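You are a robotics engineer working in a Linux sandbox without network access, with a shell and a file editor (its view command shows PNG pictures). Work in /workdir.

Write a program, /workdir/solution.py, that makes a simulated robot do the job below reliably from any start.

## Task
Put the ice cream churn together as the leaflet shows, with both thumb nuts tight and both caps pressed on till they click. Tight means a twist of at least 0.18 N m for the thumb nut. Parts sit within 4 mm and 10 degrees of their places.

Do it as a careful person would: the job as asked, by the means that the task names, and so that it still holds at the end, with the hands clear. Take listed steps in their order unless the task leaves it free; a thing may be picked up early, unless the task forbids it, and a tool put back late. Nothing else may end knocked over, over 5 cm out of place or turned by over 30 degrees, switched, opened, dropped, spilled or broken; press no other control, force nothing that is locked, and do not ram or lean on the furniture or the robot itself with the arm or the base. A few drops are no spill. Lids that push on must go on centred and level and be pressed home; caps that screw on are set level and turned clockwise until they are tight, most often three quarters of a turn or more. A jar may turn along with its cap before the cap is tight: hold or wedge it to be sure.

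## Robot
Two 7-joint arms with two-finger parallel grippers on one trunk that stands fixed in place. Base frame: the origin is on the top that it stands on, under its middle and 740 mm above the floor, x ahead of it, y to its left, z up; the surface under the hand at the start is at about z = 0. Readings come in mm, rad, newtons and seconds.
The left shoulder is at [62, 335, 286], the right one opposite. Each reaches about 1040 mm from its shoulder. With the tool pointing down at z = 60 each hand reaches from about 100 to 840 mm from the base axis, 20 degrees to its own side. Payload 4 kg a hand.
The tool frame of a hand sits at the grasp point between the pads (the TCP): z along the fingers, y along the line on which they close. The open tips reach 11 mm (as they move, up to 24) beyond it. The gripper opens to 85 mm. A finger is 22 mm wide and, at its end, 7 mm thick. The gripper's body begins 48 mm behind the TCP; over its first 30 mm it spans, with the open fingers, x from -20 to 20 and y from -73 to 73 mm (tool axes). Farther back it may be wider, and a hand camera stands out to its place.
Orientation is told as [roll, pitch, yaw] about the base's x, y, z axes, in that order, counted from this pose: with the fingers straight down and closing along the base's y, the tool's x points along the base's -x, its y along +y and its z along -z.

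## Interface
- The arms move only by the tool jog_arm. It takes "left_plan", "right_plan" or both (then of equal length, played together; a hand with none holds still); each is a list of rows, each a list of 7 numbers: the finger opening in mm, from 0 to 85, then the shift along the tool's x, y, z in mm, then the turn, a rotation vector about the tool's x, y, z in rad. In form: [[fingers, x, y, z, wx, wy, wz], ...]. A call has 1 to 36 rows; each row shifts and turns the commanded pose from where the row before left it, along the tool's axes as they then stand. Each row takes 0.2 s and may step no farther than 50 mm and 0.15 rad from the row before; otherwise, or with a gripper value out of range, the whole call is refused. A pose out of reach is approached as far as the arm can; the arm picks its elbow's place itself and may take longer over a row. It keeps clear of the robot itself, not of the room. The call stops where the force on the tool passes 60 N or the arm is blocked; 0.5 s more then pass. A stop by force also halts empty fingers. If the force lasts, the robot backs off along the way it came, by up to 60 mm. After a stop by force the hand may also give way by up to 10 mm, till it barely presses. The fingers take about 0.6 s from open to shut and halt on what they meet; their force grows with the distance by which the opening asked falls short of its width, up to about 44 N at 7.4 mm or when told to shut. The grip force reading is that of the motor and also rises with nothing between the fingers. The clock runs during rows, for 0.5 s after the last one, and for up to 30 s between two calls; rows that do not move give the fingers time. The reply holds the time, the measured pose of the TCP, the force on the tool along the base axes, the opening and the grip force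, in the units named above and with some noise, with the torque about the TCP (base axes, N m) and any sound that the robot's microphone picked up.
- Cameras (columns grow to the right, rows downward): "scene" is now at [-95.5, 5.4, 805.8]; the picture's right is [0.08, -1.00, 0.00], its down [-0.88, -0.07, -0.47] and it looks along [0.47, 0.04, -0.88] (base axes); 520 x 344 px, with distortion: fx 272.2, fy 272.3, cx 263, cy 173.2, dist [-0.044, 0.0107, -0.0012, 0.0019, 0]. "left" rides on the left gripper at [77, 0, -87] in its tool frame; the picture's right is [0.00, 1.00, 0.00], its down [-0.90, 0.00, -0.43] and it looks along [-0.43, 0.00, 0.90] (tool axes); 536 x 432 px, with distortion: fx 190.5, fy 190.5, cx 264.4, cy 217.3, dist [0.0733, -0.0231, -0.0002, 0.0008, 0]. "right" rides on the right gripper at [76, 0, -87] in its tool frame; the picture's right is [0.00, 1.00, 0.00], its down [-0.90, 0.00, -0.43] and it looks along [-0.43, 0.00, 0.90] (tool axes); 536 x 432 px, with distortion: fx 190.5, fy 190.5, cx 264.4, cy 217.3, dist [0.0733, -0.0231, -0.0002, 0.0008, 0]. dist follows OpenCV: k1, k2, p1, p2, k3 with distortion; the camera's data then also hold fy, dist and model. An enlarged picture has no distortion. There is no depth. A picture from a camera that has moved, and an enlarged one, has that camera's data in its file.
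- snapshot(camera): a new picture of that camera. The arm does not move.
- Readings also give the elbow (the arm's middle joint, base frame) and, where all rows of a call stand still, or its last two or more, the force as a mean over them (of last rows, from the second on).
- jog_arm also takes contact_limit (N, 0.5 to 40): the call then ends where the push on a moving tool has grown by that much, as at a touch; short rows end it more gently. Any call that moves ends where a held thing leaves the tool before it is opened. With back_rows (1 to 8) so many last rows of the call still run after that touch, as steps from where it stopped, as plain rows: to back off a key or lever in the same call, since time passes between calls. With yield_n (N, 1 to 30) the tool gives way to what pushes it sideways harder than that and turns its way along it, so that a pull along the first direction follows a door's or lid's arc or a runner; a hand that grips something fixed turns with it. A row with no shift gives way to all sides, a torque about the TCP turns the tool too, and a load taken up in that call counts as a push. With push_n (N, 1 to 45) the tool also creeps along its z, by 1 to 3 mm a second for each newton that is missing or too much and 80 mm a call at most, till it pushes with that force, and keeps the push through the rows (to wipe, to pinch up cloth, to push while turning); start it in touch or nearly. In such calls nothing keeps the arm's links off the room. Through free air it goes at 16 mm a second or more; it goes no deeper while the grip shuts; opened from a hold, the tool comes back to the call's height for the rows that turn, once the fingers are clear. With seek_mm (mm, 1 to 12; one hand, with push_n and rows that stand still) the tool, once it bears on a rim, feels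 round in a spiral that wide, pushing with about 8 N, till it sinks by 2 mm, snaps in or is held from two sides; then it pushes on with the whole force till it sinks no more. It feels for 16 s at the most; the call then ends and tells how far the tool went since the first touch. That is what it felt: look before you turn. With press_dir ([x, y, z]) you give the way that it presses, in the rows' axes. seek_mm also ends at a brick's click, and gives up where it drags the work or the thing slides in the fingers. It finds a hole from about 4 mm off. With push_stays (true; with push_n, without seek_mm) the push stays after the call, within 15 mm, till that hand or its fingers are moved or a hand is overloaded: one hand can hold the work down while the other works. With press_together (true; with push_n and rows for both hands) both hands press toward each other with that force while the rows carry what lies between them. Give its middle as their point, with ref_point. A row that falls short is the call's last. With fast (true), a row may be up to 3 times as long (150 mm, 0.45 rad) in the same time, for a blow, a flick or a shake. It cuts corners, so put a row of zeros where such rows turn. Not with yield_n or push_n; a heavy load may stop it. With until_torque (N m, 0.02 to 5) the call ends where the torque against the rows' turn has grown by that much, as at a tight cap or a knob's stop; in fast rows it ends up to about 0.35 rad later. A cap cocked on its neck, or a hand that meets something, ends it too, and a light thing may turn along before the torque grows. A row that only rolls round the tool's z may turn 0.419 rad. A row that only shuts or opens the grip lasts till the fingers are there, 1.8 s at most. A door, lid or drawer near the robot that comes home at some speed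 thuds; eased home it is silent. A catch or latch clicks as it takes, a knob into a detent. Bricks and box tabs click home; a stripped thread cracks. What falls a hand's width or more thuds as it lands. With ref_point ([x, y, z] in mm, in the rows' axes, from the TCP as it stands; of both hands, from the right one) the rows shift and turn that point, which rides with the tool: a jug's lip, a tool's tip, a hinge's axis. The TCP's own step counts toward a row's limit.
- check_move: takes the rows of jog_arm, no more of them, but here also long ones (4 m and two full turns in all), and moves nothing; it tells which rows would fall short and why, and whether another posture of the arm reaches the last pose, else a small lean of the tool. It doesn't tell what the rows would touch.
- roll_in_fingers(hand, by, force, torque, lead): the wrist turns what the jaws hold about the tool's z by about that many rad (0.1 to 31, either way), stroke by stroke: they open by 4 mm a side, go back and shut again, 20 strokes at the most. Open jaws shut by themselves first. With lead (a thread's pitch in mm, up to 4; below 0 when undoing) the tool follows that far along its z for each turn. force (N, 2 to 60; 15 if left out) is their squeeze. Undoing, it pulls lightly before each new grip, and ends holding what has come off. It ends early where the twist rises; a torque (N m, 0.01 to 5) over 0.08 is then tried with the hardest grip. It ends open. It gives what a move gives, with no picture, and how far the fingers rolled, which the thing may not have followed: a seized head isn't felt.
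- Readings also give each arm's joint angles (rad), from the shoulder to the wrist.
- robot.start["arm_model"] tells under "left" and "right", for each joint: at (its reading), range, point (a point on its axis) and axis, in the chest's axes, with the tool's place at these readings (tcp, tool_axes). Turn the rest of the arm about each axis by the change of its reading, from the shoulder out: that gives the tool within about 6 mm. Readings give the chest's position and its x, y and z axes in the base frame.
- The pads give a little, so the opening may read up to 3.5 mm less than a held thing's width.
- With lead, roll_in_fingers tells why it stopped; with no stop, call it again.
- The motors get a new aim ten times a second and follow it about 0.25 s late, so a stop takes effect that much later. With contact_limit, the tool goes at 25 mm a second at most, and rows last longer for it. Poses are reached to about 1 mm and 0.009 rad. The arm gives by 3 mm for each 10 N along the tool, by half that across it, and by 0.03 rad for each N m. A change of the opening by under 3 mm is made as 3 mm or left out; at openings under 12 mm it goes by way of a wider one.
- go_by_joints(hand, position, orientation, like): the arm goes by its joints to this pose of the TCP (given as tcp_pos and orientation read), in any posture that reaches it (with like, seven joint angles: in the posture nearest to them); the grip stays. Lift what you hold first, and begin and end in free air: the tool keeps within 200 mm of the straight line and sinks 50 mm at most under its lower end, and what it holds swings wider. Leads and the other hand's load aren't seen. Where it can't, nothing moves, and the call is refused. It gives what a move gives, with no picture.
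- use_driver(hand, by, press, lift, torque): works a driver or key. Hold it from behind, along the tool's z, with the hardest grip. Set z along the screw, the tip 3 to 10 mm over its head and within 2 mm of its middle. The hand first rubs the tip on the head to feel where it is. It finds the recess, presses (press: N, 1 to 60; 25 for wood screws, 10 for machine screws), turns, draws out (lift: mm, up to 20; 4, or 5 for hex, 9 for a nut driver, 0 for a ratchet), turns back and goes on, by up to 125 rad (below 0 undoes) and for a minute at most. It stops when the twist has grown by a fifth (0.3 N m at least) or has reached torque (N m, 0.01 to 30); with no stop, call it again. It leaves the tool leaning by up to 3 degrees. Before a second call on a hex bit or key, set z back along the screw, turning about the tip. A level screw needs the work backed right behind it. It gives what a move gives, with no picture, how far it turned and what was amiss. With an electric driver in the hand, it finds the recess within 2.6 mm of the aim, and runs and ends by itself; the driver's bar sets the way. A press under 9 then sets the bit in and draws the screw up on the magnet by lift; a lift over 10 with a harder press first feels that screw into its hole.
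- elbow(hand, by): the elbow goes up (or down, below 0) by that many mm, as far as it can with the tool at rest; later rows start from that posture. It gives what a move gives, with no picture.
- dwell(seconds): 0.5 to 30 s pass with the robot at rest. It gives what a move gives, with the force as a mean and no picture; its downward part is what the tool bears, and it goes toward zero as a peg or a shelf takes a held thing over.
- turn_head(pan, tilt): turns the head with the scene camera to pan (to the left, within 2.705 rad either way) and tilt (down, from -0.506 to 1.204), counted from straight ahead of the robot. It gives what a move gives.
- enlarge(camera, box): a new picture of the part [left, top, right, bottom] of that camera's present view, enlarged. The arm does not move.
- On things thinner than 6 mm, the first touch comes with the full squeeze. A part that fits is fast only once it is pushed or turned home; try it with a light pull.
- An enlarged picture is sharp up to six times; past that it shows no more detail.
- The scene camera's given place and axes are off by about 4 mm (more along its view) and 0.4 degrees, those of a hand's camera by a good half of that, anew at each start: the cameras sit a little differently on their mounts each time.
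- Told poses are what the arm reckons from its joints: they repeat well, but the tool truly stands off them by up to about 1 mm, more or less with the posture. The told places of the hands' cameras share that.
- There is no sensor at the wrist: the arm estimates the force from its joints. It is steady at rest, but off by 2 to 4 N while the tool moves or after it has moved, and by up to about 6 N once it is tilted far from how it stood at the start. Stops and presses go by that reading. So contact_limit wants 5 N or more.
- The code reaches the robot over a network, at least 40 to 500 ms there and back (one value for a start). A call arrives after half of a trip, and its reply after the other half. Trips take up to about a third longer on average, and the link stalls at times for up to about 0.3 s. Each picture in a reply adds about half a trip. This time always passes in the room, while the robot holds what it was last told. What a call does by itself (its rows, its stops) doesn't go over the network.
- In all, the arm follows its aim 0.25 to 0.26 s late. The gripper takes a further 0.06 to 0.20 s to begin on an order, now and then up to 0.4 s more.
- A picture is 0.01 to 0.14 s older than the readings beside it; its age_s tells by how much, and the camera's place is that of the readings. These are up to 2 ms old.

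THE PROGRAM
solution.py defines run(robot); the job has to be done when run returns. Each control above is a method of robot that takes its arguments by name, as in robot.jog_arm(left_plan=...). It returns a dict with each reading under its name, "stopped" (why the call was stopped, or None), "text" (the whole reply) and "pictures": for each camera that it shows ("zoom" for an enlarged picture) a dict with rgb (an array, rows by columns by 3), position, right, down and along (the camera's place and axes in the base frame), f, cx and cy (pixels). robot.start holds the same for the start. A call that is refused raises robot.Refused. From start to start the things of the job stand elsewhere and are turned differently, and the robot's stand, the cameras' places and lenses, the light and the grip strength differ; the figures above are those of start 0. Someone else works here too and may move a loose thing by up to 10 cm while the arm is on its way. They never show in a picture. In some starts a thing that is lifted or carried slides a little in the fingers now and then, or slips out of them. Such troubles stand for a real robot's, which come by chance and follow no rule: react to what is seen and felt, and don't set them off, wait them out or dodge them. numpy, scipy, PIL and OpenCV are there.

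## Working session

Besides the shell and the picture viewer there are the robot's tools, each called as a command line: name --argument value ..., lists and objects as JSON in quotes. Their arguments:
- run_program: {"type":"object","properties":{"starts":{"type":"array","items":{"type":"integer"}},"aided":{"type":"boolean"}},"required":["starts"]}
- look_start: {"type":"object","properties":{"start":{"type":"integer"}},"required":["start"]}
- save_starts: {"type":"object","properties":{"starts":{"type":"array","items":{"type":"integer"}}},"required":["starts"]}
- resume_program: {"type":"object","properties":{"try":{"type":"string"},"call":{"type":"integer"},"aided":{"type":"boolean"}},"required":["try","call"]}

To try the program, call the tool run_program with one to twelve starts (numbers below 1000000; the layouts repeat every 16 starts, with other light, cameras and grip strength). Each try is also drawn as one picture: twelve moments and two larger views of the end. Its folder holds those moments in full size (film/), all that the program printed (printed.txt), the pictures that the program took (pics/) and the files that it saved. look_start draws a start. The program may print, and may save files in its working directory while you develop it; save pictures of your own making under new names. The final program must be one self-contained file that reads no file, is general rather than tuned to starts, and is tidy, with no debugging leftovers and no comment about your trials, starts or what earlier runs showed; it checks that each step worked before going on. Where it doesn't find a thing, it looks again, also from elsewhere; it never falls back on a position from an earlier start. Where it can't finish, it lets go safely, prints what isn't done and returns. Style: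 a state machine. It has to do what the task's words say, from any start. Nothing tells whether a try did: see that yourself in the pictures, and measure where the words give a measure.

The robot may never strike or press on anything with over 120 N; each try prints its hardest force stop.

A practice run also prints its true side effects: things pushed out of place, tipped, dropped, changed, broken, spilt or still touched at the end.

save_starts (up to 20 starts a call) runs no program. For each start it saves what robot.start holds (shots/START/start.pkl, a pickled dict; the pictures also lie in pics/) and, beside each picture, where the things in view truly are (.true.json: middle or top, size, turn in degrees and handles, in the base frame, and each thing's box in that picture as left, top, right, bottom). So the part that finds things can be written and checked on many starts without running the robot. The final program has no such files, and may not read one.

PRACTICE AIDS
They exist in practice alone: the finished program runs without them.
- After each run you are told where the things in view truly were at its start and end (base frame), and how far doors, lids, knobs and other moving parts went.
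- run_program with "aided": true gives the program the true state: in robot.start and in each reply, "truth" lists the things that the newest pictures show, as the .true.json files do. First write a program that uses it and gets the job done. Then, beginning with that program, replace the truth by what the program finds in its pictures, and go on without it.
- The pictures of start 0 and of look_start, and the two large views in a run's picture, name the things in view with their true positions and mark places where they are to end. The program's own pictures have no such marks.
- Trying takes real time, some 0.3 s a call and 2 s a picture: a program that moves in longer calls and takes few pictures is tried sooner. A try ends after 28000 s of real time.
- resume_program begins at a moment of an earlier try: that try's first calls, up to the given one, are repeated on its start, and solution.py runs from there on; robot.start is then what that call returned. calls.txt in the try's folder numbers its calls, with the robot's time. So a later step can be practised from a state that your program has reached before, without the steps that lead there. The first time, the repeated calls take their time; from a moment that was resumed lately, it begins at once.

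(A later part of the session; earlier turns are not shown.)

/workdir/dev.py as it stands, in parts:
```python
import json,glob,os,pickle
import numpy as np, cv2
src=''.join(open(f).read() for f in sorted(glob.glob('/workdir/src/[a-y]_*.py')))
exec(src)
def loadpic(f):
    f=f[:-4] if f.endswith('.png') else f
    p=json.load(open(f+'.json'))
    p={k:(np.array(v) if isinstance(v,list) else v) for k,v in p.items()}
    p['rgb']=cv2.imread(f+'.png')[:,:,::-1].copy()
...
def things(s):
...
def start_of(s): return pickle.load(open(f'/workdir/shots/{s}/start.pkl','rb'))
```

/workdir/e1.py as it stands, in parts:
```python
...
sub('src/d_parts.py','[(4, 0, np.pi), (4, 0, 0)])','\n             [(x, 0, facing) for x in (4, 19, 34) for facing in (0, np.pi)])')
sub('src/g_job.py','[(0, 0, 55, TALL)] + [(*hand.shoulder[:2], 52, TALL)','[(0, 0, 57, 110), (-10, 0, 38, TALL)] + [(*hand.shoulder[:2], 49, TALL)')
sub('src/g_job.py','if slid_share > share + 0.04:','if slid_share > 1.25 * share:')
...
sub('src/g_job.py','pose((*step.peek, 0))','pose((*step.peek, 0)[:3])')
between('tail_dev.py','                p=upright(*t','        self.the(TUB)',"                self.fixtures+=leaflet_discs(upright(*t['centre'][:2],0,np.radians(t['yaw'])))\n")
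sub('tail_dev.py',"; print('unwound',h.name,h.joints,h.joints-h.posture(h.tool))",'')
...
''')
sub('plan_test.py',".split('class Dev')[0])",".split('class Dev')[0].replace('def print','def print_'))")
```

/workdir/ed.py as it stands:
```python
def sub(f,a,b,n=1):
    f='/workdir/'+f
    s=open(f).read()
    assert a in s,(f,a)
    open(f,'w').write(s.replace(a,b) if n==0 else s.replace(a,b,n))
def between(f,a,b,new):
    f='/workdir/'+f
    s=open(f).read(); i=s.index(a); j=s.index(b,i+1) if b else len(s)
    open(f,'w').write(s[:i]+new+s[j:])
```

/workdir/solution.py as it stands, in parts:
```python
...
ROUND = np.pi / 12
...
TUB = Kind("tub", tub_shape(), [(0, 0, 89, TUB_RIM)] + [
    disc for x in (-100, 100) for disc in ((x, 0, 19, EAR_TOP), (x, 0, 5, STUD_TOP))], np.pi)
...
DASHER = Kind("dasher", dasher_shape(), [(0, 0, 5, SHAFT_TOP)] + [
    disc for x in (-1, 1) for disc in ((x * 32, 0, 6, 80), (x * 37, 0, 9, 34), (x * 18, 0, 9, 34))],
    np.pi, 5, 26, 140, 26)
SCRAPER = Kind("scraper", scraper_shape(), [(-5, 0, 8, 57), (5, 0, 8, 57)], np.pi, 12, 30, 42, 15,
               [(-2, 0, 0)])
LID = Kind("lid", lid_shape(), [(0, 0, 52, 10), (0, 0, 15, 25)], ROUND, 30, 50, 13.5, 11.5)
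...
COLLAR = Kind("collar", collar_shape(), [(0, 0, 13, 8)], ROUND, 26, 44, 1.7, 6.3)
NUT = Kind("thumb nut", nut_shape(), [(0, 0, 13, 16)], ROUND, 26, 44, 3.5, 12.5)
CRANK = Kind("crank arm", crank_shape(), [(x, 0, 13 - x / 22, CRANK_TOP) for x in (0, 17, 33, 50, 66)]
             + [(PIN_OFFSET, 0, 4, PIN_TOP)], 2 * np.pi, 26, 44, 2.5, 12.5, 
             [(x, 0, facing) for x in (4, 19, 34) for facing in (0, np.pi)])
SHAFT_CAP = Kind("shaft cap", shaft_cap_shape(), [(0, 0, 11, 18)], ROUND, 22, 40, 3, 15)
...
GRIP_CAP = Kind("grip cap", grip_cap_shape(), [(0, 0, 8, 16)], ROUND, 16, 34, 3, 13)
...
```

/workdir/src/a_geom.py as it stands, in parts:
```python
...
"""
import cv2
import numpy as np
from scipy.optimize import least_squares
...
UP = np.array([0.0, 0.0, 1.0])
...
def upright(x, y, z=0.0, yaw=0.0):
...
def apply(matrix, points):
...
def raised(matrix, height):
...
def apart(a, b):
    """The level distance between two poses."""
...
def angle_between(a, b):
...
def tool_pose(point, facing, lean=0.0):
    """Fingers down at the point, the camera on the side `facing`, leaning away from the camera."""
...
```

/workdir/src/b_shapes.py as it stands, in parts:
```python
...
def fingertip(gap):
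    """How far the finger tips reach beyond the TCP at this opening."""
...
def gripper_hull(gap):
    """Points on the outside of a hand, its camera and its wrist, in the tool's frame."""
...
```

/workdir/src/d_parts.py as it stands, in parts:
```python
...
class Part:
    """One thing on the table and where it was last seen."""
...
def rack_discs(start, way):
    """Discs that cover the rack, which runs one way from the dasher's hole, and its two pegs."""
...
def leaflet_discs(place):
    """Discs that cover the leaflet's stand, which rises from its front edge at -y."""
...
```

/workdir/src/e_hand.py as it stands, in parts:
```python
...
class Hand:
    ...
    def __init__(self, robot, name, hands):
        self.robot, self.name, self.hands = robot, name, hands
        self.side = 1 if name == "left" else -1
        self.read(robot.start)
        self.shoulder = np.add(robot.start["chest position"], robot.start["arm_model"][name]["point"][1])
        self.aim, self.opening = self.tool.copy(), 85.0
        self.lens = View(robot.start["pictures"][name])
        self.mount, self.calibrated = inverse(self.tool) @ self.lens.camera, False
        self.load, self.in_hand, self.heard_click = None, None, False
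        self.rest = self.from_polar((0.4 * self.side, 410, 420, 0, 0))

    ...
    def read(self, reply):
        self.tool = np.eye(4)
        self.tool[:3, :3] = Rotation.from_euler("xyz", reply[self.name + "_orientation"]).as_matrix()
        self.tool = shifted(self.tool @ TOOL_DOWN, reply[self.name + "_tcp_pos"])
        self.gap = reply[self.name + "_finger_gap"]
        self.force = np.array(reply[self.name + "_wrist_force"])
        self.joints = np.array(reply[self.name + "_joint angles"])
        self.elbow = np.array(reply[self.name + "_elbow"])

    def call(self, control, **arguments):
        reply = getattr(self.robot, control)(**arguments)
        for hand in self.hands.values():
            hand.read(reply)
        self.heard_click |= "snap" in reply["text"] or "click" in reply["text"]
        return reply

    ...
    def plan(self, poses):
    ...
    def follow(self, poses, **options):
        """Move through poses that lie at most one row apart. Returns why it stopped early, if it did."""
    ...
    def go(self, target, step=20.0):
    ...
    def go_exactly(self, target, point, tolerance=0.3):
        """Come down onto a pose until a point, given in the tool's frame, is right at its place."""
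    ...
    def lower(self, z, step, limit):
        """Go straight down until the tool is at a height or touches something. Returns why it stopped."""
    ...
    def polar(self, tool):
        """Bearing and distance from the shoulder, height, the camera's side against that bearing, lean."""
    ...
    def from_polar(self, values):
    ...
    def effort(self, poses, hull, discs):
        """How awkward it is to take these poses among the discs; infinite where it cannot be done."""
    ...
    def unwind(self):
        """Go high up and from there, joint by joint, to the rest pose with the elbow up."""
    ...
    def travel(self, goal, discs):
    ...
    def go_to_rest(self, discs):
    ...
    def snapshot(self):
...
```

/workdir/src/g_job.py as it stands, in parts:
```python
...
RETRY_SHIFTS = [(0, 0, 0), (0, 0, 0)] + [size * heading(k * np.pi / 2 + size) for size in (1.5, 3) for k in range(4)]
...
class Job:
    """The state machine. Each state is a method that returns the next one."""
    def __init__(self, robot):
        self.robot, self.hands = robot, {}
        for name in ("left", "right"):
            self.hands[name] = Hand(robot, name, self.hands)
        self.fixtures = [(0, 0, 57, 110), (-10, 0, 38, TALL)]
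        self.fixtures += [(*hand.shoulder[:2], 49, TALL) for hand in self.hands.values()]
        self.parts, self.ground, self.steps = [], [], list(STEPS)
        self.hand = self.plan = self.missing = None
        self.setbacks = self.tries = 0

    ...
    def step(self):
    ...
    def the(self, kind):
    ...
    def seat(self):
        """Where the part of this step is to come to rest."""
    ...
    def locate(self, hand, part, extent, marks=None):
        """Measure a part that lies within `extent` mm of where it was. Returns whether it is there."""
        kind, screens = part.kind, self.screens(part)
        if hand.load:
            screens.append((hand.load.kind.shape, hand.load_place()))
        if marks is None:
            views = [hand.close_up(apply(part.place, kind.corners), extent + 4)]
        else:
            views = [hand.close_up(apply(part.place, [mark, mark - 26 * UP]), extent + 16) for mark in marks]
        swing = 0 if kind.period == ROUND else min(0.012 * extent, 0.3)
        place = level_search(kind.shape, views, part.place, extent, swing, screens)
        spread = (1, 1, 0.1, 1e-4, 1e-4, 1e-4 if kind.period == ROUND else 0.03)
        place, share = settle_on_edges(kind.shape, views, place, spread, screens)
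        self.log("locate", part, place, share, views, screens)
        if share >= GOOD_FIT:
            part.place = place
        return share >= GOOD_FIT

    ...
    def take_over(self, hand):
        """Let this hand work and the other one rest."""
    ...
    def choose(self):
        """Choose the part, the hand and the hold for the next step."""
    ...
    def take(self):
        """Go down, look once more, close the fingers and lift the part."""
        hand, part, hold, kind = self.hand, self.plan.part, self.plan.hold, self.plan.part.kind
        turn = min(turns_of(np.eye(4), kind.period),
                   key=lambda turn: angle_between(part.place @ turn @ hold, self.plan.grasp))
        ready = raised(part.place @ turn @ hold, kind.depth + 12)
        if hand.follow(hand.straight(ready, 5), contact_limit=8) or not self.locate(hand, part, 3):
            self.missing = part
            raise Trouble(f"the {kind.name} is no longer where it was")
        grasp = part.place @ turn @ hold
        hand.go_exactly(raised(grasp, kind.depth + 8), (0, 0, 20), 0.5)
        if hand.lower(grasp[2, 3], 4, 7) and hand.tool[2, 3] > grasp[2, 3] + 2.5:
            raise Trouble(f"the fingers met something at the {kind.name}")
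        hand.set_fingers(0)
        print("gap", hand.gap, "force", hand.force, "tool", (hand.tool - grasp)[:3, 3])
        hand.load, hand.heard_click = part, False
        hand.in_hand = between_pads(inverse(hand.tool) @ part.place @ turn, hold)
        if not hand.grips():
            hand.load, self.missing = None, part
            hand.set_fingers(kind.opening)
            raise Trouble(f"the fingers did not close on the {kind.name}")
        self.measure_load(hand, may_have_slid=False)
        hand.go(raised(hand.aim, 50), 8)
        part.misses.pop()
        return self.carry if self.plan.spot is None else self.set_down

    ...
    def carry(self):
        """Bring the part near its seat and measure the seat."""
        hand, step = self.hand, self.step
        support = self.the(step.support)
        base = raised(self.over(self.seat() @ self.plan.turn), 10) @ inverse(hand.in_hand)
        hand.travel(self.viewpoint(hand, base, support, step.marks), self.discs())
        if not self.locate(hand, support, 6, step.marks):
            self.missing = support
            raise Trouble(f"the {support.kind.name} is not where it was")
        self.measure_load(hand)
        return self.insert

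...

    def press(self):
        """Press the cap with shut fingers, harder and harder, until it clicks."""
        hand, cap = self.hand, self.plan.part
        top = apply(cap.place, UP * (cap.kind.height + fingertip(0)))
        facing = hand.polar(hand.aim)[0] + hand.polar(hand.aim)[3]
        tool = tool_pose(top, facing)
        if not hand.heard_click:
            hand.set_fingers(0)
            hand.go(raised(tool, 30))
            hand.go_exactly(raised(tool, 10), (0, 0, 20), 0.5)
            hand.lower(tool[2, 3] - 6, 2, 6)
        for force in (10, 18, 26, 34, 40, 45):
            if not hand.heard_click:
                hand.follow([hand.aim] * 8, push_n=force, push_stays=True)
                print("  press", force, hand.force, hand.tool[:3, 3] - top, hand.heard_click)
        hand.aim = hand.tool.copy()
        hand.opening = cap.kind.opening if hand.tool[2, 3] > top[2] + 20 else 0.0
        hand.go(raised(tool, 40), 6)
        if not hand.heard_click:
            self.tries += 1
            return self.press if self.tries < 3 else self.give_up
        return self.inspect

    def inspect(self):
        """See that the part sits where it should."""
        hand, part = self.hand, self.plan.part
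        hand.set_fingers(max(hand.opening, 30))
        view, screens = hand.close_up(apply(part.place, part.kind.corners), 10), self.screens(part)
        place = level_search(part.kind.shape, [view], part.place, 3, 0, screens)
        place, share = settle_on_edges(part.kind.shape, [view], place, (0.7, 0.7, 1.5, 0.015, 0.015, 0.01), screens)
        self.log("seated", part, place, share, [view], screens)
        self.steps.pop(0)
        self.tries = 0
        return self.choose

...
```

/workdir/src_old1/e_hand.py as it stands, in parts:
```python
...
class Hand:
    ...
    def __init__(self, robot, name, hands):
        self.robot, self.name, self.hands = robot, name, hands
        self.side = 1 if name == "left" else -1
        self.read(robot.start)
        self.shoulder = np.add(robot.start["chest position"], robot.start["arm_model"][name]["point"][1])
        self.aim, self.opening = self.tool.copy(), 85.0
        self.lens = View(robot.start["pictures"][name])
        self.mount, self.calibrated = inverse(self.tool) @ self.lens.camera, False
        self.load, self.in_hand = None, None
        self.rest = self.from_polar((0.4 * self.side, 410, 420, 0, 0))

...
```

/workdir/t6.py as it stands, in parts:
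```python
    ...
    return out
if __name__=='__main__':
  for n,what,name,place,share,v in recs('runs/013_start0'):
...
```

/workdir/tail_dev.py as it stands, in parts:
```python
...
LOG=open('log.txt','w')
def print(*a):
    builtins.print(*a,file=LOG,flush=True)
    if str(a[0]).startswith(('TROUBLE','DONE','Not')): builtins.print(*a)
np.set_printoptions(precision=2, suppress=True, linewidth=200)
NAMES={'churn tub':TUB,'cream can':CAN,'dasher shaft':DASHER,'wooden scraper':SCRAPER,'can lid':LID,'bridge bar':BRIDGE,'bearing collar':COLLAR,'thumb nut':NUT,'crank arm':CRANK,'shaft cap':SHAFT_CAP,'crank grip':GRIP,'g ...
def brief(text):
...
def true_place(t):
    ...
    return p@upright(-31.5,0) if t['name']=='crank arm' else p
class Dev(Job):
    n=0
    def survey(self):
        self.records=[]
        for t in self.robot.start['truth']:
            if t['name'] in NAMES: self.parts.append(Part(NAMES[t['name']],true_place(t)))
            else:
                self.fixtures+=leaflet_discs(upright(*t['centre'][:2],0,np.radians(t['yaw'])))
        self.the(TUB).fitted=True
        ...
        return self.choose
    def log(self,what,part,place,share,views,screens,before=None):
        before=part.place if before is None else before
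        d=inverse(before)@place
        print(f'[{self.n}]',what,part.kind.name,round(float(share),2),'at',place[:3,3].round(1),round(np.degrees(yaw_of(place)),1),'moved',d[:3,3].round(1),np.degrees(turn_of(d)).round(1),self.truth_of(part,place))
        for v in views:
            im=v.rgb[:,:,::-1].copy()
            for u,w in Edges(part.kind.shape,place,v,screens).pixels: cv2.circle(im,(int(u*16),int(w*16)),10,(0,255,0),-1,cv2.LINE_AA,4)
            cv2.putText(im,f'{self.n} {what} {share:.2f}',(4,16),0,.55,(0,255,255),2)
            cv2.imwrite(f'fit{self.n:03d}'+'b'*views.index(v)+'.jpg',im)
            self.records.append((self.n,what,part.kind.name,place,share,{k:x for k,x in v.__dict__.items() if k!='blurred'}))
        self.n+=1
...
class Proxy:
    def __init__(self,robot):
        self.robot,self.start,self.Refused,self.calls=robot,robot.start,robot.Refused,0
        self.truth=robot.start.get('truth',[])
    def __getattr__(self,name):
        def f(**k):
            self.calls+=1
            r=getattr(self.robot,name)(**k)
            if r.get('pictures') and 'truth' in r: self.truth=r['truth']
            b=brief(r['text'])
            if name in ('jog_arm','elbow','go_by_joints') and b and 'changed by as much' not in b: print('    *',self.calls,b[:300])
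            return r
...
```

```bash
cd /workdir; python3 - <<'EOF'
from ed import *
sub('src/e_hand.py','''        self.load, self.in_hand, self.heard_click = None, None, False
''','''        self.load, self.in_hand = None, None
''')
sub('src/e_hand.py','''        self.heard_click |= "snap" in reply["text"] or "click" in reply["text"]
''','')
sub('src/e_hand.py','''        self.side = 1 if name == "left" else -1
''','''        self.side, self.clicks = 1 if name == "left" else -1, 0
''')
sub('src/e_hand.py','''        self.elbow = np.array(reply[self.name + "_elbow"])
''','''        self.elbow = np.array(reply[self.name + "_elbow"])
        self.clicks += bool(re.search(r"heard:.*(snap|click)", reply["text"]))
''')
sub('src/a_geom.py','import cv2\n','import re\n\nimport cv2\n')
sub('src/g_job.py','''        hand.load, hand.heard_click = part, False
''','''        hand.load, self.clicks_before = part, hand.clicks
''')
sub('src/g_job.py','self.setbacks = self.tries = 0','self.setbacks = self.tries = self.clicks_before = 0')
between('src/g_job.py','    def press(self):','    def inspect(self):','''    def press(self):
        """Press the cap with shut fingers, harder and harder, until it clicks."""
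        cap = self.plan.part
        if self.hand.clicks > self.clicks_before:
            return self.inspect
        self.tries += 1
        if self.tries > len(RETRY_SHIFTS):
            return self.give_up
        top, hull, discs = apply(cap.place, UP * (cap.kind.height + fingertip(0))), gripper_hull(0), self.discs()
        ways = [(hand.effort([raised(tool, 10), raised(tool, 40)], hull, discs) + 3 * (hand is not self.hand)
                 + 0.2 * angle_between(tool, hand.aim), hand, tool)
                for hand in self.hands.values() for tool in (tool_pose(top, k * ROUND) for k in range(24))]
        _, hand, tool = min(ways, key=lambda way: way[0])
        self.take_over(hand)
        hand.opening = 0.0
        hand.travel(raised(tool, 40), discs)
        hand.go_exactly(raised(tool, 10), (0, 0, 20), 0.5)
        hand.lower(tool[2, 3] - 6, 2, 6)
        for force in (10, 18, 26, 34, 40, 45):
            if hand.clicks == self.clicks_before:
                hand.follow([hand.aim] * 8, push_n=force, push_stays=True)
                print("  press", force, hand.force, hand.tool[:3, 3] - top, hand.clicks)
        hand.aim = hand.tool.copy()
        hand.go(raised(tool, 40), 6)
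        return self.press

''')
sub('src/g_job.py','''        if not self.locate(hand, support, 6, step.marks):''','''        if not self.locate(hand, support, 6, None if step.kind in (DASHER, SCRAPER) else step.marks):''')
sub('src/g_job.py','''        spread = (1, 1, 0.1, 1e-4, 1e-4, 1e-4 if kind.period == ROUND else 0.03)
''','''        sway = 0.012 if part.fitted and kind in (DASHER, CRANK) else 1e-4
        spread = (1, 1, 0.1, sway, sway, 1e-4 if kind.period == ROUND else 0.03)
''')
s=open('tail_dev.py').read()
i=s.index('class Dev(Job)'); j=s.index('    def log(self')
s=s[:i]+'''def add_truth(job,truth):
    for t in truth:
        if t['name'] in NAMES:
            if not any(p.kind is NAMES[t['name']] and apart(p.place,true_place(t))<20 for p in job.parts):
                job.parts.append(Part(NAMES[t['name']],true_place(t))); job.ground.append(t['centre'][:2])
        elif not getattr(job,'leaf',0):
            job.leaf=1
            job.fixtures+=leaflet_discs(upright(*t['centre'][:2],0,np.radians(t['yaw'])))
def add_rack(job):
    job.fixtures+=rack_discs(job.the(DASHER).place[:3,3],(job.the(SCRAPER).place-job.the(DASHER).place)[:3,3])
    job.the(TUB).fitted=True
class Dev(Job):
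    n=0
    records=[]
    def survey(self):
        add_truth(self,self.robot.start['truth'])
        for h in self.hands.values():
            h.unwind()
        for pan in (0,0.6,-0.6):
            self.robot.turn_head(pan=pan,tilt=1.1); self.robot.snapshot(camera='scene'); add_truth(self,self.robot.truth)
        self.robot.turn_head(pan=0,tilt=1.1)
        for h in self.hands.values():
            h.snapshot(); add_truth(self,self.robot.truth)
        add_rack(self)
        if len(self.parts)<14:
            h=self.hands['left']
            for st in ((1.2,330,420,2.5,0),(0.5,330,420,2.5,0),(-0.5,330,420,2.5,0)):
                h.travel(h.from_polar(st),self.discs()); h.snapshot(); add_truth(self,self.robot.truth)
        print('parts',len(self.parts),'leaflet',getattr(self,'leaf',0))
        return self.prepare
    def search(self):
        part,hand=self.missing,self.hand
        self.robot.dwell(seconds=1.5)
        name=[k for k,v in NAMES.items() if v is part.kind][0]
        for attempt in range(3):
            if attempt==1: hand.go_to_rest(self.discs())
            self.robot.snapshot(camera=hand.name if attempt!=1 else 'scene')
            ts=[t for t in self.robot.truth if t['name']==name and not any(p is not part and p.kind is part.kind and apart(p.place,true_place(t))<10 for p in self.parts)]
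            if ts: break
        print('Note: search',name,'last at',part.place[:3,3].round(),'->',[(t['centre'],t['yaw'],t['tilt'],t['foot_top_z']) for t in ts],'tub',self.the(TUB).place[:2,3].round(),'call',self.robot.calls)
        self.missing=None
        if ts and ts[0]['tilt']<8 and not hand.load:
            part.place=true_place(ts[0])
            if apart(part.place,self.seat())<4 and abs(part.place[2,3]-self.seat()[2,3])<4:
                part.fitted=True
                self.steps.pop(0)
                return self.choose
            if part.place[2,3]<25: return self.prepare
        if not part.fitted and part.kind in (COLLAR,SCRAPER,LID,SHAFT_CAP,GRIP_CAP,NUT):
            print('Note: skipped',name)
            part.fitted=True; part.place=self.seat(); self.steps.pop(0)
            if part.kind is COLLAR: self.steps=[s for s in self.steps if s.kind is NUT]
            return self.choose
        return self.give_up
    def log_plan(self):
        p=self.plan
        print('PLAN',p.part.kind.name,p.hand.name,'effort %.1f'%p.effort,'polar',p.hand.polar(p.grasp),'spot',None if p.spot is None else p.spot[:2,3],'call',self.robot.calls,'t',self.robot.clock)
'''+s[j:]
s=s.replace("('TROUBLE','DONE','Not')","('TROUBLE','DONE','Not','Setback','The ','No ','  SLID')")
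s=s.replace("self.truth=robot.start.get('truth',[])","self.truth=robot.start.get('truth',[]); self.clock=0")
s=s.replace("            b=brief(r['text'])","            b=brief(r['text']); self.clock=r.get('clock',self.clock)")
s=s.replace("('jog_arm','elbow','go_by_joints')","('jog_arm','elbow','go_by_joints','roll_in_fingers')")
s=s.replace("if k!='blurred'","if k not in('blurred','picture')")
open('tail_dev.py','w').write(s)
EOF
cat > plan_test.py <<'EOF'
from dev import *
import sys,time
exec(open('tail_dev.py').read().split('class Dev')[0].replace('def print','def print_'))
class R:
    def __init__(s,k): s.start=start_of(k)
def setup(k):
    job=Job(R(k)); add_truth(job,things(k)); add_rack(job)
    job.log_plan=lambda:0; job.take_over=lambda h:setattr(job,'hand',h)
    return job
if __name__=='__main__':
  for k in map(int,sys.argv[1:]) if sys.argv[1:] else range(16):
    job=setup(k); out=[]; t0=time.time()
    while job.steps:
        if not [p for p in job.parts if p.kind is job.step.kind and not p.fitted]: out.append(job.step.kind.name+':unseen'); job.steps.pop(0); continue
        st=job.choose(); p=job.plan
        if st.__name__=='give_up': out.append(job.step.kind.name+' NONE'); job.steps.pop(0); continue
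        lean=p.hand.polar(p.grasp)[4]
        out.append(f"{p.part.kind.name[:7]}:{p.hand.name[0]}{p.effort:.0f}"+(f" lean{lean:.1f}" if abs(lean)>.01 else ''))
        if p.spot is not None: out[-1]+=f' RELAY{p.spot[:2,3].round()}'; p.part.place=p.spot; continue
        p.part.place,p.part.fitted=job.seat()@p.turn,True; job.steps.pop(0)
    print(k,' | '.join(out),round(time.time()-t0,1))
EOF
./build.sh tail_dev.py; python3 plan_test.py
```

```text
0 cream c:l2 | dasher:l1 | scraper:l8 | scraper:l7 | lid:r3 | bridge:l3 | collar:l2 | thumb n:l3 | thumb n:l3 | crank a:l2 | shaft c:l3 | crank g:l2 | grip ca:l3 0.4
1 cream c:l2 | dasher:l1 | scraper:l8 | scraper:l7 | lid:l3 | bridge:l2 | collar:l3 | thumb n:l2 | thumb n:r3 | crank a:r2 | shaft c:l3 | crank g:l2 | grip ca:l3 0.4
2 cream c:l2 | dasher:l1 | scraper:l8 | scraper:l7 | lid:l2 | bridge:l3 | collar:l3 | thumb n:r3 | thumb n:l4 | crank a:l2 | shaft c:l5 lean0.2 | crank g:l2 | grip ca:l5 lean0.2 0.4
3 cream c:r2 | dasher:l2 | scraper:l8 | scraper:l8 | lid:l3 | bridge:l5 | collar:l2 | thumb n:l2 | thumb n:r3 | crank a:l2 | shaft c:l3 | crank g:l2 | grip ca:l8 lean-0.2 0.6
4 cream c:r2 | dasher:l2 | scraper:l7 | scraper:l8 | lid:l2 | bridge:l2 | collar:r4 | thumb n:l3 | thumb n:l2 | crank a:r7 lean0.4 | shaft c:r4 | crank g:l3 | grip ca:l4 0.6
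5 cream c:l2 | dasher:l4 | scraper:l8 | scraper:l8 | lid:l3 | bridge:r8 lean0.4 | collar:r4 | thumb n:l3 | thumb n:l3 | crank a:l4 | shaft c:l4 | crank g:l2 | grip ca:r4 0.4
6 cream c:r2 | dasher:r5 lean-0.2 | scraper:r8 | scraper:l8 | lid:r3 | bridge:l5 lean-0.2 | collar:r6 lean0.2 | thumb n:l4 RELAY[310. -20.] | thumb n:r3 | thumb n:l8 lean-0.4 RELAY[310. -20.] | thumb n:l2 | crank a:l3 | shaft c:l3 | crank g:r3 | grip ca:l6 lean-0.2 2.0
7 cream c:r2 | dasher:l2 | scraper:l7 | scraper:l8 | lid:l2 | bridge:l2 | collar:l3 | thumb n:r3 | thumb n:r6 | crank a:l6 lean0.2 | shaft c:l3 | crank g:l2 | grip ca:l4 0.5
8 cream c:l2 | dasher:l2 | scraper:r9 RELAY[330. -17.] | scraper:l5 | scraper:r10 | lid:l4 | bridge:r6 lean-0.2 | collar:r3 | thumb n:l5 | thumb n:r5 | crank a:l4 | shaft c:r6 lean-0.2 | crank g:r3 | grip ca:r5 lean-0.2 0.9
9 cream c:l2 | dasher:l1 | scraper:l8 | scraper:l7 | lid:l2 | bridge:l2 | collar:l3 | thumb n:r3 | thumb n:l3 | crank a:l2 | shaft c:l3 | crank g:l2 | grip ca:l3 0.4
10 cream c:r2 | dasher:l2 | scraper:l8 | scraper:l13 lean-0.4 RELAY[131. -89.] | scraper:l4 | lid:l2 | bridge:l3 | collar:l2 | thumb n:l3 | thumb n:l3 | crank a:l2 | shaft c:l3 | crank g:l2 | grip ca:l3 0.4
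11 cream c:r2 | dasher:l2 | scraper:l7 | scraper:l8 | lid:l2 | bridge:l3 | collar:l2 | thumb n:l2 | thumb n:l3 | crank a:l2 | shaft c:l5 lean0.2 | crank g:l3 | grip ca:l3 0.4
12 cream c:r2 | dasher:r2 | scraper:l8 | scraper:l7 | lid:r3 | bridge:l3 | collar:l3 | thumb n:l2 | thumb n:l3 | crank a:l2 | shaft c:l3 | crank g:l2 | grip ca:l3 0.4
13 cream c:r2 | dasher:l2 | scraper:l7 | scraper:l8 | lid:l2 | bridge:l3 | collar:l2 | thumb n:l3 | thumb n:r11 | crank a:l3 | shaft c:l3 | crank g:l2 | grip ca:l3 0.4
14 cream c:r2 | dasher:l2 | scraper:l7 | scraper:l8 | lid:l3 | bridge:l3 | collar:l4 | thumb n:l2 | thumb n:l3 | crank a:l3 | shaft c:l4 | crank g:l2 | grip ca:l4 0.5
15 cream c:r2 | dasher:r2 | scraper:l8 | scraper:l7 | lid:l2 | bridge:l2 | collar:l2 | thumb n:l2 | thumb n:l2 | crank a:l3 | shaft c:r3 | crank g:l3 | grip ca:l4 0.4
```

run_program --starts '[16,19,21,22,24,26]' --aided true

```text
start 16: the program ran to its end; ended at 1549 s after 523 calls; force stops 0; side effects: none; picture: runs/028_start16/film.png
truly, at the start (base frame, mm): churn tub middle [414.0, 6.0, 81.0], turned 114.0 degrees; cream can middle [286.0, -184.0, 53.0], turned -147.0 degrees; dasher shaft middle [81.0, -152.0, 83.0], turned 45.0 degrees; can lid middle [192.0, 115.0, 13.0], turned 179.0 degrees; wooden scraper middle [198.0, -269.0, 51.0], turned 45.0 degrees; wooden scraper middle [156.0, -226.0, 51.0], turned 45.0 degrees; bridge bar middle [401.0, 272.0, 5.0], turned 43.0 degrees; bearing collar middle [673.0, 368.0, 4.0], turned 103.0 degrees; crank arm middle [570.0, 159.0, 37.0], turned 3.0 degrees; crank grip middle [535.0, 365.0, 25.0], turned -71.0 degrees; thumb nut middle [462.0, 181.0, 8.0], turned 91.0 degrees; thumb nut middle [534.0, 291.0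, 8.0], turned 151.0 degrees; shaft cap middle [617.0, 82.0, 9.0], turned -31.0 degrees; grip cap middle [688.0, 149.0, 8.0], turned -170.0 degrees; leaflet middle [353.0, 497.0, 133.0], turned 42.0 degrees
truly, at the end (base frame, mm): churn tub middle [414.0, 6.0, 81.0], turned 114.0 degrees; cream can middle [414.0, 7.0, 65.0], turned -49.0 degrees; can lid middle [415.0, 7.0, 124.0], turned 145.0 degrees; wooden scraper middle [426.0, -23.0, 78.0], turned 112.0 degrees; wooden scraper middle [402.0, 36.0, 79.0], turned -67.0 degrees; bridge bar middle [414.0, 6.0, 143.0], turned -66.0 degrees; bearing collar middle [415.0, 6.0, 152.0], turned 53.0 degrees; crank arm middle [428.0, -25.0, 192.0], turned -67.0 degrees; crank grip middle [441.0, -57.0, 193.0], turned -129.0 degrees; thumb nut middle [454.0, -84.0, 156.0], turned -6.0 degrees; thumb nut middle [373.0, 96.0, 156.0], turned 138.0 degrees; shaft cap middle [415.0, 5.0, 181.0], turned -96.0 degrees; grip cap middle [442.0, -58.0, 228.0], turned 170.0 degrees; leaflet middle [353.0, 497.0, 133.0], turned 42.0 degrees
The scraper did not go in.
The crank grip did not go in.
The crank grip did not go in.
The crank grip did not go in.
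The crank grip did not go in.
The grip cap did not go in.
The grip cap did not go in.
The grip cap did not go in.
The grip cap did not go in.
The churn is put together.

start 19: the program ran to its end; ended at 208 s after 114 calls; force stops 0; side effects: none; picture: runs/028_start19/film.png
truly, at the start (base frame, mm): churn tub middle [241.0, 134.0, 81.0], turned -52.0 degrees; cream can middle [390.0, -98.0, 53.0], turned -22.0 degrees; dasher shaft middle [81.0, -152.0, 83.0], turned 45.0 degrees; can lid middle [297.0, -201.0, 13.0], turned -50.0 degrees; wooden scraper middle [198.0, -269.0, 51.0], turned 45.0 degrees; wooden scraper middle [156.0, -226.0, 51.0], turned 45.0 degrees; bridge bar middle [555.0, 436.0, 5.0], turned 41.0 degrees; bearing collar middle [491.0, 69.0, 4.0], turned 101.0 degrees; crank arm middle [548.0, 228.0, 37.0], turned -164.0 degrees; crank grip middle [577.0, 367.0, 25.0], turned -104.0 degrees; thumb nut middle [475.0, 164.0, 8.0], turned -171.0 degrees; thumb nut middle [668.0, 156.0, 8.0], turned -114.0 degrees; shaft cap middle [380.0, 49.0, 9.0], turned -81.0 degrees; grip cap middle [298.0, 259.0, 8.0], turned -68.0 degrees; leaflet middle [417.0, 507.0, 133.0], turned 43.0 degrees
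truly, at the end (base frame, mm): churn tub middle [241.0, 134.0, 81.0], turned -52.0 degrees; cream can middle [241.0, 134.0, 65.0], turned 53.0 degrees; dasher shaft middle [241.0, 134.0, 99.0], turned 128.0 degrees; can lid middle [297.0, -201.0, 13.0], turned -50.0 degrees; wooden scraper middle [198.0, -269.0, 51.0], turned 45.0 degrees; wooden scraper middle [156.0, -226.0, 51.0], turned 45.0 degrees; bridge bar middle [555.0, 436.0, 5.0], turned 41.0 degrees; bearing collar middle [491.0, 69.0, 4.0], turned 101.0 degrees; crank arm middle [548.0, 228.0, 37.0], turned -164.0 degrees; crank grip middle [577.0, 367.0, 25.0], turned -104.0 degrees; thumb nut middle [475.0, 164.0, 8.0], turned -171.0 degrees; thumb nut middle [668.0, 156.0, 8.0], turned -114.0 degrees; shaft cap middle [380.0, 49.0, 9.0], turned -81.0 degrees; grip cap middle [298.0, 259.0, 8.0], turned -68.0 degrees
  SLID 0.49431536 0.7385957
Setback: the left hand was stopped: stopped in row 23 (left hand): the arm was blocked; the commanded pose is now the measured one.
Setback: the left hand was stopped: out of reach.
Setback: the left hand was stopped: out of reach.
Setback: the left hand was stopped: out of reach.
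Setback: the left hand was stopped: out of reach.
Setback: the left hand was stopped: out of reach.
Setback: the left hand was stopped: out of reach.
Setback: the left hand was stopped: out of reach.
Setback: the left hand was stopped: out of reach.
Setback: the left hand was stopped: out of reach.
Setback: the left hand was stopped: out of reach.
Setback: the left hand was stopped: out of reach.
Setback: the left hand was stopped: out of reach.
Not done: scraper, scraper, lid, bridge, collar, thumb nut, thumb nut, crank arm, shaft cap, crank grip, grip cap.

start 21: the program ran to its end; ended at 171 s after 95 calls; force stops 0; side effects: ic dasher is still touched; picture: runs/028_start21/film.png
truly, at the start (base frame, mm): churn tub middle [222.0, 106.0, 81.0], turned -23.0 degrees; cream can middle [177.0, -118.0, 53.0], turned 167.0 degrees; dasher shaft middle [165.0, -250.0, 83.0], turned 90.0 degrees; can lid middle [331.0, -107.0, 13.0], turned -119.0 degrees; wooden scraper middle [330.0, -250.0, 51.0], turned 90.0 degrees; wooden scraper middle [270.0, -250.0, 51.0], turned 90.0 degrees; bridge bar middle [174.0, 429.0, 5.0], turned 98.0 degrees; bearing collar middle [310.0, 327.0, 4.0], turned -149.0 degrees; crank arm middle [393.0, 36.0, 37.0], turned -85.0 degrees; crank grip middle [394.0, 457.0, 25.0], turned 35.0 degrees; thumb nut middle [259.0, 558.0, 8.0], turned 103.0 degrees; thumb nut middle [396.0, 253.0, 8.0], turned 87.0 degrees; shaft cap middle [299.0, 447.0, 9.0], turned -135.0 degrees; grip cap middle [227.0, 269.0, 8.0], turned -95.0 degrees
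truly, at the end (base frame, mm): churn tub middle [222.0, 106.0, 81.0], turned -23.0 degrees; cream can middle [223.0, 105.0, 65.0], turned -112.0 degrees; dasher shaft middle [165.0, -250.0, 163.0], turned 90.0 degrees; can lid middle [331.0, -107.0, 13.0], turned -119.0 degrees; wooden scraper middle [330.0, -250.0, 51.0], turned 90.0 degrees; wooden scraper middle [270.0, -250.0, 51.0], turned 90.0 degrees; bridge bar middle [174.0, 429.0, 5.0], turned 98.0 degrees; bearing collar middle [310.0, 327.0, 4.0], turned -149.0 degrees; crank arm middle [393.0, 36.0, 37.0], turned -85.0 degrees; crank grip middle [394.0, 457.0, 25.0], turned 35.0 degrees; thumb nut middle [259.0, 558.0, 8.0], turned 103.0 degrees; thumb nut middle [396.0, 253.0, 8.0], turned 87.0 degrees; shaft cap middle [299.0, 447.0, 9.0], turned -135.0 degrees; grip cap middle [227.0, 269.0, 8.0], turned -95.0 degrees
Setback: the left hand was stopped: out of reach.
Setback: the left hand was stopped: out of reach.
Setback: the left hand was stopped: out of reach.
Setback: the left hand was stopped: out of reach.
Setback: the left hand was stopped: out of reach.
Setback: the left hand was stopped: out of reach.
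Setback: the left hand was stopped: out of reach.
Setback: the left hand was stopped: out of reach.
Setback: the left hand was stopped: out of reach.
Setback: the left hand was stopped: out of reach.
Setback: the left hand was stopped: out of reach.
Setback: the left hand was stopped: out of reach.
Setback: the left hand was stopped: out of reach.
Not done: dasher, scraper, scraper, lid, bridge, collar, thumb nut, thumb nut, crank arm, shaft cap, crank grip, grip cap.

start 22: the program ran to its end; ended at 663 s after 304 calls; force stops 0; side effects: ic nut0 is still touched; picture: runs/028_start22/film.png
truly, at the start (base frame, mm): churn tub middle [150.0, 134.0, 81.0], turned 93.0 degrees; cream can middle [-50.0, 134.0, 53.0], turned 9.0 degrees; dasher shaft middle [115.0, -200.0, 83.0], turned 90.0 degrees; can lid middle [333.0, 85.0, 13.0], turned -110.0 degrees; wooden scraper middle [280.0, -200.0, 51.0], turned 90.0 degrees; wooden scraper middle [220.0, -200.0, 51.0], turned 90.0 degrees; bridge bar middle [83.0, 571.0, 5.0], turned 86.0 degrees; bearing collar middle [206.0, 392.0, 4.0], turned -129.0 degrees; crank arm middle [322.0, 609.0, 37.0], turned 165.0 degrees; crank grip middle [270.0, 291.0, 25.0], turned -132.0 degrees; thumb nut middle [368.0, 403.0, 8.0], turned 178.0 degrees; thumb nut middle [178.0, 464.0, 8.0], turned 71.0 degrees; shaft cap middle [237.0, 561.0, 9.0], turned -170.0 degrees; grip cap middle [221.0, 470.0, 8.0], turned -96.0 degrees
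truly, at the end (base frame, mm): churn tub middle [150.0, 134.0, 81.0], turned 93.0 degrees; cream can middle [150.0, 134.0, 65.0], turned 0.0 degrees; dasher shaft middle [150.0, 135.0, 99.0], turned 94.0 degrees; can lid middle [150.0, 135.0, 124.0], turned -56.0 degrees; wooden scraper middle [148.0, 166.0, 79.0], turned 93.0 degrees; wooden scraper middle [152.0, 103.0, 79.0], turned 94.0 degrees; bridge bar middle [150.0, 135.0, 143.0], turned -87.0 degrees; bearing collar middle [151.0, 135.0, 152.0], turned 19.0 degrees; crank arm middle [322.0, 609.0, 37.0], turned 165.0 degrees; crank grip middle [270.0, 291.0, 25.0], turned -132.0 degrees; thumb nut middle [146.0, 232.0, 188.0], turned 149.0 degrees; thumb nut middle [178.0, 464.0, 8.0], turned 71.0 degrees; shaft cap middle [237.0, 561.0, 9.0], turned -170.0 degrees; grip cap middle [221.0, 470.0, 8.0], turned -96.0 degrees; leaflet middle [-100.0, 448.0, 133.0], turned 91.0 degrees
  SLID 0.29192144 0.8257403
Setback: the right hand was stopped: out of reach.
Setback: the right hand was stopped: out of reach.
Setback: the thumb nut slipped out of the right hand.
Note: search thumb nut last at [309. -21.  30.] -> [([308.0, -22.0, 8.0], 101.0, 0, [0.0, 16.0])] tub [150. 135.] call 280
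Setback: the right hand was stopped: out of reach.
Setback: the right hand was stopped: out of reach.
Setback: the right hand was stopped: out of reach.
Setback: the right hand was stopped: out of reach.
Setback: the right hand was stopped: out of reach.
Setback: the right hand was stopped: out of reach.
Setback: the right hand was stopped: out of reach.
Setback: the right hand was stopped: out of reach.
Setback: the right hand was stopped: out of reach.
Setback: the right hand was stopped: out of reach.
Not done: thumb nut, thumb nut, crank arm, shaft cap, crank grip, grip cap.

start 24: the program ran to its end; ended at 349 s after 188 calls; force stops 0; side effects: none; picture: runs/028_start24/film.png
truly, at the start (base frame, mm): churn tub middle [209.0, -209.0, 81.0], turned -90.0 degrees; cream can middle [331.0, 11.0, 53.0], turned -178.0 degrees; dasher shaft middle [235.0, 150.0, 83.0], turned -90.0 degrees; can lid middle [143.0, 20.0, 13.0], turned 92.0 degrees; wooden scraper middle [70.0, 150.0, 51.0], turned -90.0 degrees; wooden scraper middle [130.0, 150.0, 51.0], turned -90.0 degrees; bridge bar middle [238.0, -477.0, 5.0], turned -96.0 degrees; bearing collar middle [131.0, -707.0, 4.0], turned -178.0 degrees; crank arm middle [60.0, -146.0, 37.0], turned 50.0 degrees; crank grip middle [301.0, -665.0, 25.0], turned 67.0 degrees; thumb nut middle [377.0, -172.0, 8.0], turned 63.0 degrees; thumb nut middle [99.0, -595.0, 8.0], turned -14.0 degrees; shaft cap middle [90.0, -547.0, 9.0], turned 124.0 degrees; grip cap middle [171.0, -533.0, 8.0], turned 124.0 degrees
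truly, at the end (base frame, mm): churn tub middle [209.0, -209.0, 81.0], turned -90.0 degrees; cream can middle [209.0, -209.0, 65.0], turned 150.0 degrees; dasher shaft middle [209.0, -209.0, 99.0], turned -90.0 degrees; can lid middle [143.0, 20.0, 13.0], turned 92.0 degrees; wooden scraper middle [209.0, -241.0, 78.0], turned -90.0 degrees; wooden scraper middle [130.0, 150.0, 51.0], turned -90.0 degrees; bridge bar middle [238.0, -477.0, 5.0], turned -96.0 degrees; bearing collar middle [131.0, -707.0, 4.0], turned -178.0 degrees; crank arm middle [60.0, -146.0, 37.0], turned 50.0 degrees; crank grip middle [301.0, -665.0, 25.0], turned 67.0 degrees; thumb nut middle [377.0, -172.0, 8.0], turned 63.0 degrees; thumb nut middle [99.0, -595.0, 8.0], turned -14.0 degrees; shaft cap middle [90.0, -547.0, 9.0], turned 124.0 degrees; grip cap middle [171.0, -533.0, 8.0], turned 124.0 degrees; leaflet middle [487.0, -463.0, 133.0], turned -99.0 degrees
  SLID 0.23759495 0.81842995
  SLID 0.45746118 0.72032386
The scraper did not go in.
  SLID 0.484889 0.7575992
Setback: the left hand was stopped: out of reach.
Setback: the left hand was stopped: out of reach.
Setback: the left hand was stopped: out of reach.
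Setback: the left hand was stopped: out of reach.
Setback: the left hand was stopped: out of reach.
Setback: the left hand was stopped: out of reach.
Setback: the left hand was stopped: out of reach.
Setback: the left hand was stopped: out of reach.
Setback: the left hand was stopped: out of reach.
Setback: the left hand was stopped: out of reach.
Setback: the left hand was stopped: out of reach.
Setback: the left hand was stopped: out of reach.
Setback: the left hand was stopped: out of reach.
Not done: scraper, lid, bridge, collar, thumb nut, thumb nut, crank arm, shaft cap, crank grip, grip cap.

start 26: the program ran to its end; ended at 1439 s after 489 calls; force stops 0; side effects: none; picture: runs/028_start26/film.png
truly, at the start (base frame, mm): churn tub middle [315.0, -21.0, 81.0], turned -43.0 degrees; cream can middle [146.0, 168.0, 53.0], turned 123.0 degrees; dasher shaft middle [11.0, -152.0, 83.0], turned 45.0 degrees; can lid middle [220.0, -207.0, 13.0], turned 31.0 degrees; wooden scraper middle [127.0, -269.0, 51.0], turned 45.0 degrees; wooden scraper middle [85.0, -226.0, 51.0], turned 45.0 degrees; bridge bar middle [366.0, 283.0, 5.0], turned 41.0 degrees; bearing collar middle [571.0, 104.0, 4.0], turned 32.0 degrees; crank arm middle [615.0, 201.0, 37.0], turned 179.0 degrees; crank grip middle [499.0, 214.0, 25.0], turned 129.0 degrees; thumb nut middle [497.0, 146.0, 8.0], turned -119.0 degrees; thumb nut middle [739.0, 337.0, 8.0], turned 10.0 degrees; shaft cap middle [389.0, 157.0, 9.0], turned -79.0 degrees; grip cap middle [592.0, 292.0, 8.0], turned 168.0 degrees; leaflet middle [339.0, 502.0, 133.0], turned 45.0 degrees
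truly, at the end (base frame, mm): churn tub middle [315.0, -20.0, 81.0], turned -43.0 degrees; cream can middle [315.0, -21.0, 65.0], turned 165.0 degrees; can lid middle [315.0, -21.0, 124.0], turned 89.0 degrees; bridge bar middle [315.0, -20.0, 143.0], turned -43.0 degrees; bearing collar middle [315.0, -20.0, 152.0], turned 14.0 degrees; crank arm middle [291.0, 2.0, 192.0], turned 137.0 degrees; crank grip middle [265.0, 26.0, 194.0], turned 89.0 degrees; thumb nut middle [387.0, -87.0, 156.0], turned -94.0 degrees; thumb nut middle [243.0, 48.0, 156.0], turned -47.0 degrees; shaft cap middle [315.0, -20.0, 181.0], turned -160.0 degrees; grip cap middle [265.0, 26.0, 227.0], turned 103.0 degrees; leaflet middle [339.0, 502.0, 133.0], turned 45.0 degrees
Setback: the left hand was stopped: out of reach.
Setback: the left hand was stopped: out of reach.
Setback: the left hand was stopped: out of reach.
  SLID 0.42499882 0.6541059
Setback: the left hand was stopped: out of reach.
  SLID 0.1810175 0.56612414
  SLID 0.11971018 0.51802474
The crank grip did not go in.
  SLID 0.20890443 0.9170941
Setback: the grip cap slipped out of the left hand.
Note: search grip cap last at [591. 292. 127.] -> [([649.0, 310.0, 8.0], 170.0, 0, [0.0, 16.0])] tub [314. -23.] call 452
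The churn is put together.
```

```bash
cd /workdir; for s in 19 21 24; do echo == $s; grep -n -m1 -B5 -A5 Setback runs/028_start$s/log.txt | cut -c1-420; done
```

```text
== 19
25-[13] held dasher 0.79 at [241.6 133.4  18.8] -52.0 moved [ 2.2  0.2 -0.6] [ 0.1 -0.7 -0.1] | true-mine [-1.3  1.1 -2.8] yaw 128.0 tilt 0 z [16.0, 183.0]
26-  down True off seat [ 0.9 -0.8  3. ] force [-0.5 -1.8  2. ]
27-[14] seated dasher 0.88 at [240.7 134.3  16.5] -52.0 moved [-0.1 -0.   0.6] [-0.   0.  -0.2] | true-mine [ 0.2 -0.3 -0.5] yaw 128.0 tilt 0 z [16.0, 183.0]
28-PLAN scraper left effort 8.0 polar [ -1.35 618.06  88.54  -1.01   0.  ] spot None call 101 t 190.9
29-    * 102 stops so far: 1 | stopped in row 23 (left hand): the arm was blocked; the commanded pose is now the measured one
30:Setback: the left hand was stopped: stopped in row 23 (left hand): the arm was blocked; the commanded pose is now the measured one.
31-    * 103 left hand out of reach, approached as far as the arm can: row 1 (row 1: joint 1 at its end (1 is at the shoulder); short by 8.0 mm and 0.0 rad) | stops so far: 1
32-Setback: the left hand was stopped: out of reach.
33-    * 104 left hand out of reach, approached as far as the arm can: row 1 (row 1: joint 1 at its end (1 is at the shoulder); short by 8.0 mm and 0.0 rad) | stops so far: 1
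34-Setback: the left hand was stopped: out of reach.
35-    * 105 left hand out of reach, approached as far as the arm can: row 1 (row 1: joint 1 at its end (1 is at the shoulder); short by 8.0 mm and 0.0 rad) | stops so far: 1
== 21
17-[8] locate dasher 0.82 at [ 164.  -249.1    0. ] 90.1 moved [ 0.1 -0.2  0. ] [ 0.   0.  -0.1] | true-mine [ 1.  -0.9 -0. ] yaw 90.0 tilt 0 z [0.0, 167.0]
18-gap 4.8 force [-1.3  1.   0.8] tool [ 0.31  0.78 -0.02]
19-[9] held dasher 0.79 at [ 164.2 -249.2    0. ] -90.0 moved [ 0.1 -0.1  0. ] [ 0.  -0.1  0.1] | true-mine [ 0.8 -0.9 -0. ] yaw 90.0 tilt 0 z [0.0, 167.0]
20-  viewpoint [-30.  35.   0.] 0.352
21-    * 83 left hand out of reach, approached as far as the arm can: row 2 (row 2: the arm would meet the other arm; short by 5.0 mm and 0.0 rad)
22:Setback: the left hand was stopped: out of reach.
23-    * 84 left hand out of reach, approached as far as the arm can: row 1 (row 1: the arm would meet the other arm; short by 8.0 mm and 0.0 rad)
24-Setback: the left hand was stopped: out of reach.
25-    * 85 left hand out of reach, approached as far as the arm can: row 1 (row 1: the arm would meet the other arm; short by 8.0 mm and 0.0 rad)
26-Setback: the left hand was stopped: out of reach.
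27-    * 86 left hand out of reach, approached as far as the arm can: row 1 (row 1: the arm would meet the other arm; short by 8.0 mm and 0.0 rad)
== 24
52-[28] held scraper 0.74 at [ 210.1 -239.3  105.7] -89.3 moved [-1.   0.  -0.2] [ 0.   0.9 -0. ] | true-mine [-0.1 -0.3  0.8] yaw -89.0 tilt 0 z [106.0, 163.0]
53-  down True off seat [-0.8 -1.  -0.8] force [0.6 1.1 2.1]
54-[29] seated scraper 0.88 at [ 210.  -241.3   51.1] -89.7 moved [ 1.2 -0.1  1.1] [ 0.7  0.1 -0.6] | true-mine [-0.6  0.3 -1.6] yaw -90.0 tilt 0 z [50.0, 107.0]
55-PLAN scraper right effort 9.6 polar [  1.42 485.16  88.54   0.16   0.  ] spot None call 175 t 337.4
56-    * 176 left hand out of reach, approached as far as the arm can: row 6 (row 6: the arm would meet the other arm; short by 28.0 mm and 0.0 rad)
57:Setback: the left hand was stopped: out of reach.
58-    * 177 left hand out of reach, approached as far as the arm can: row 1 (row 1: the arm would meet the other arm; short by 8.0 mm and 0.0 rad)
59-Setback: the left hand was stopped: out of reach.
60-    * 178 left hand out of reach, approached as far as the arm can: row 1 (row 1: the arm would meet the other arm; short by 8.0 mm and 0.0 rad)
61-Setback: the left hand was stopped: out of reach.
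62-    * 179 left hand out of reach, approached as far as the arm can: row 1 (row 1: the arm would meet the other arm; short by 8.0 mm and 0.0 rad)
```

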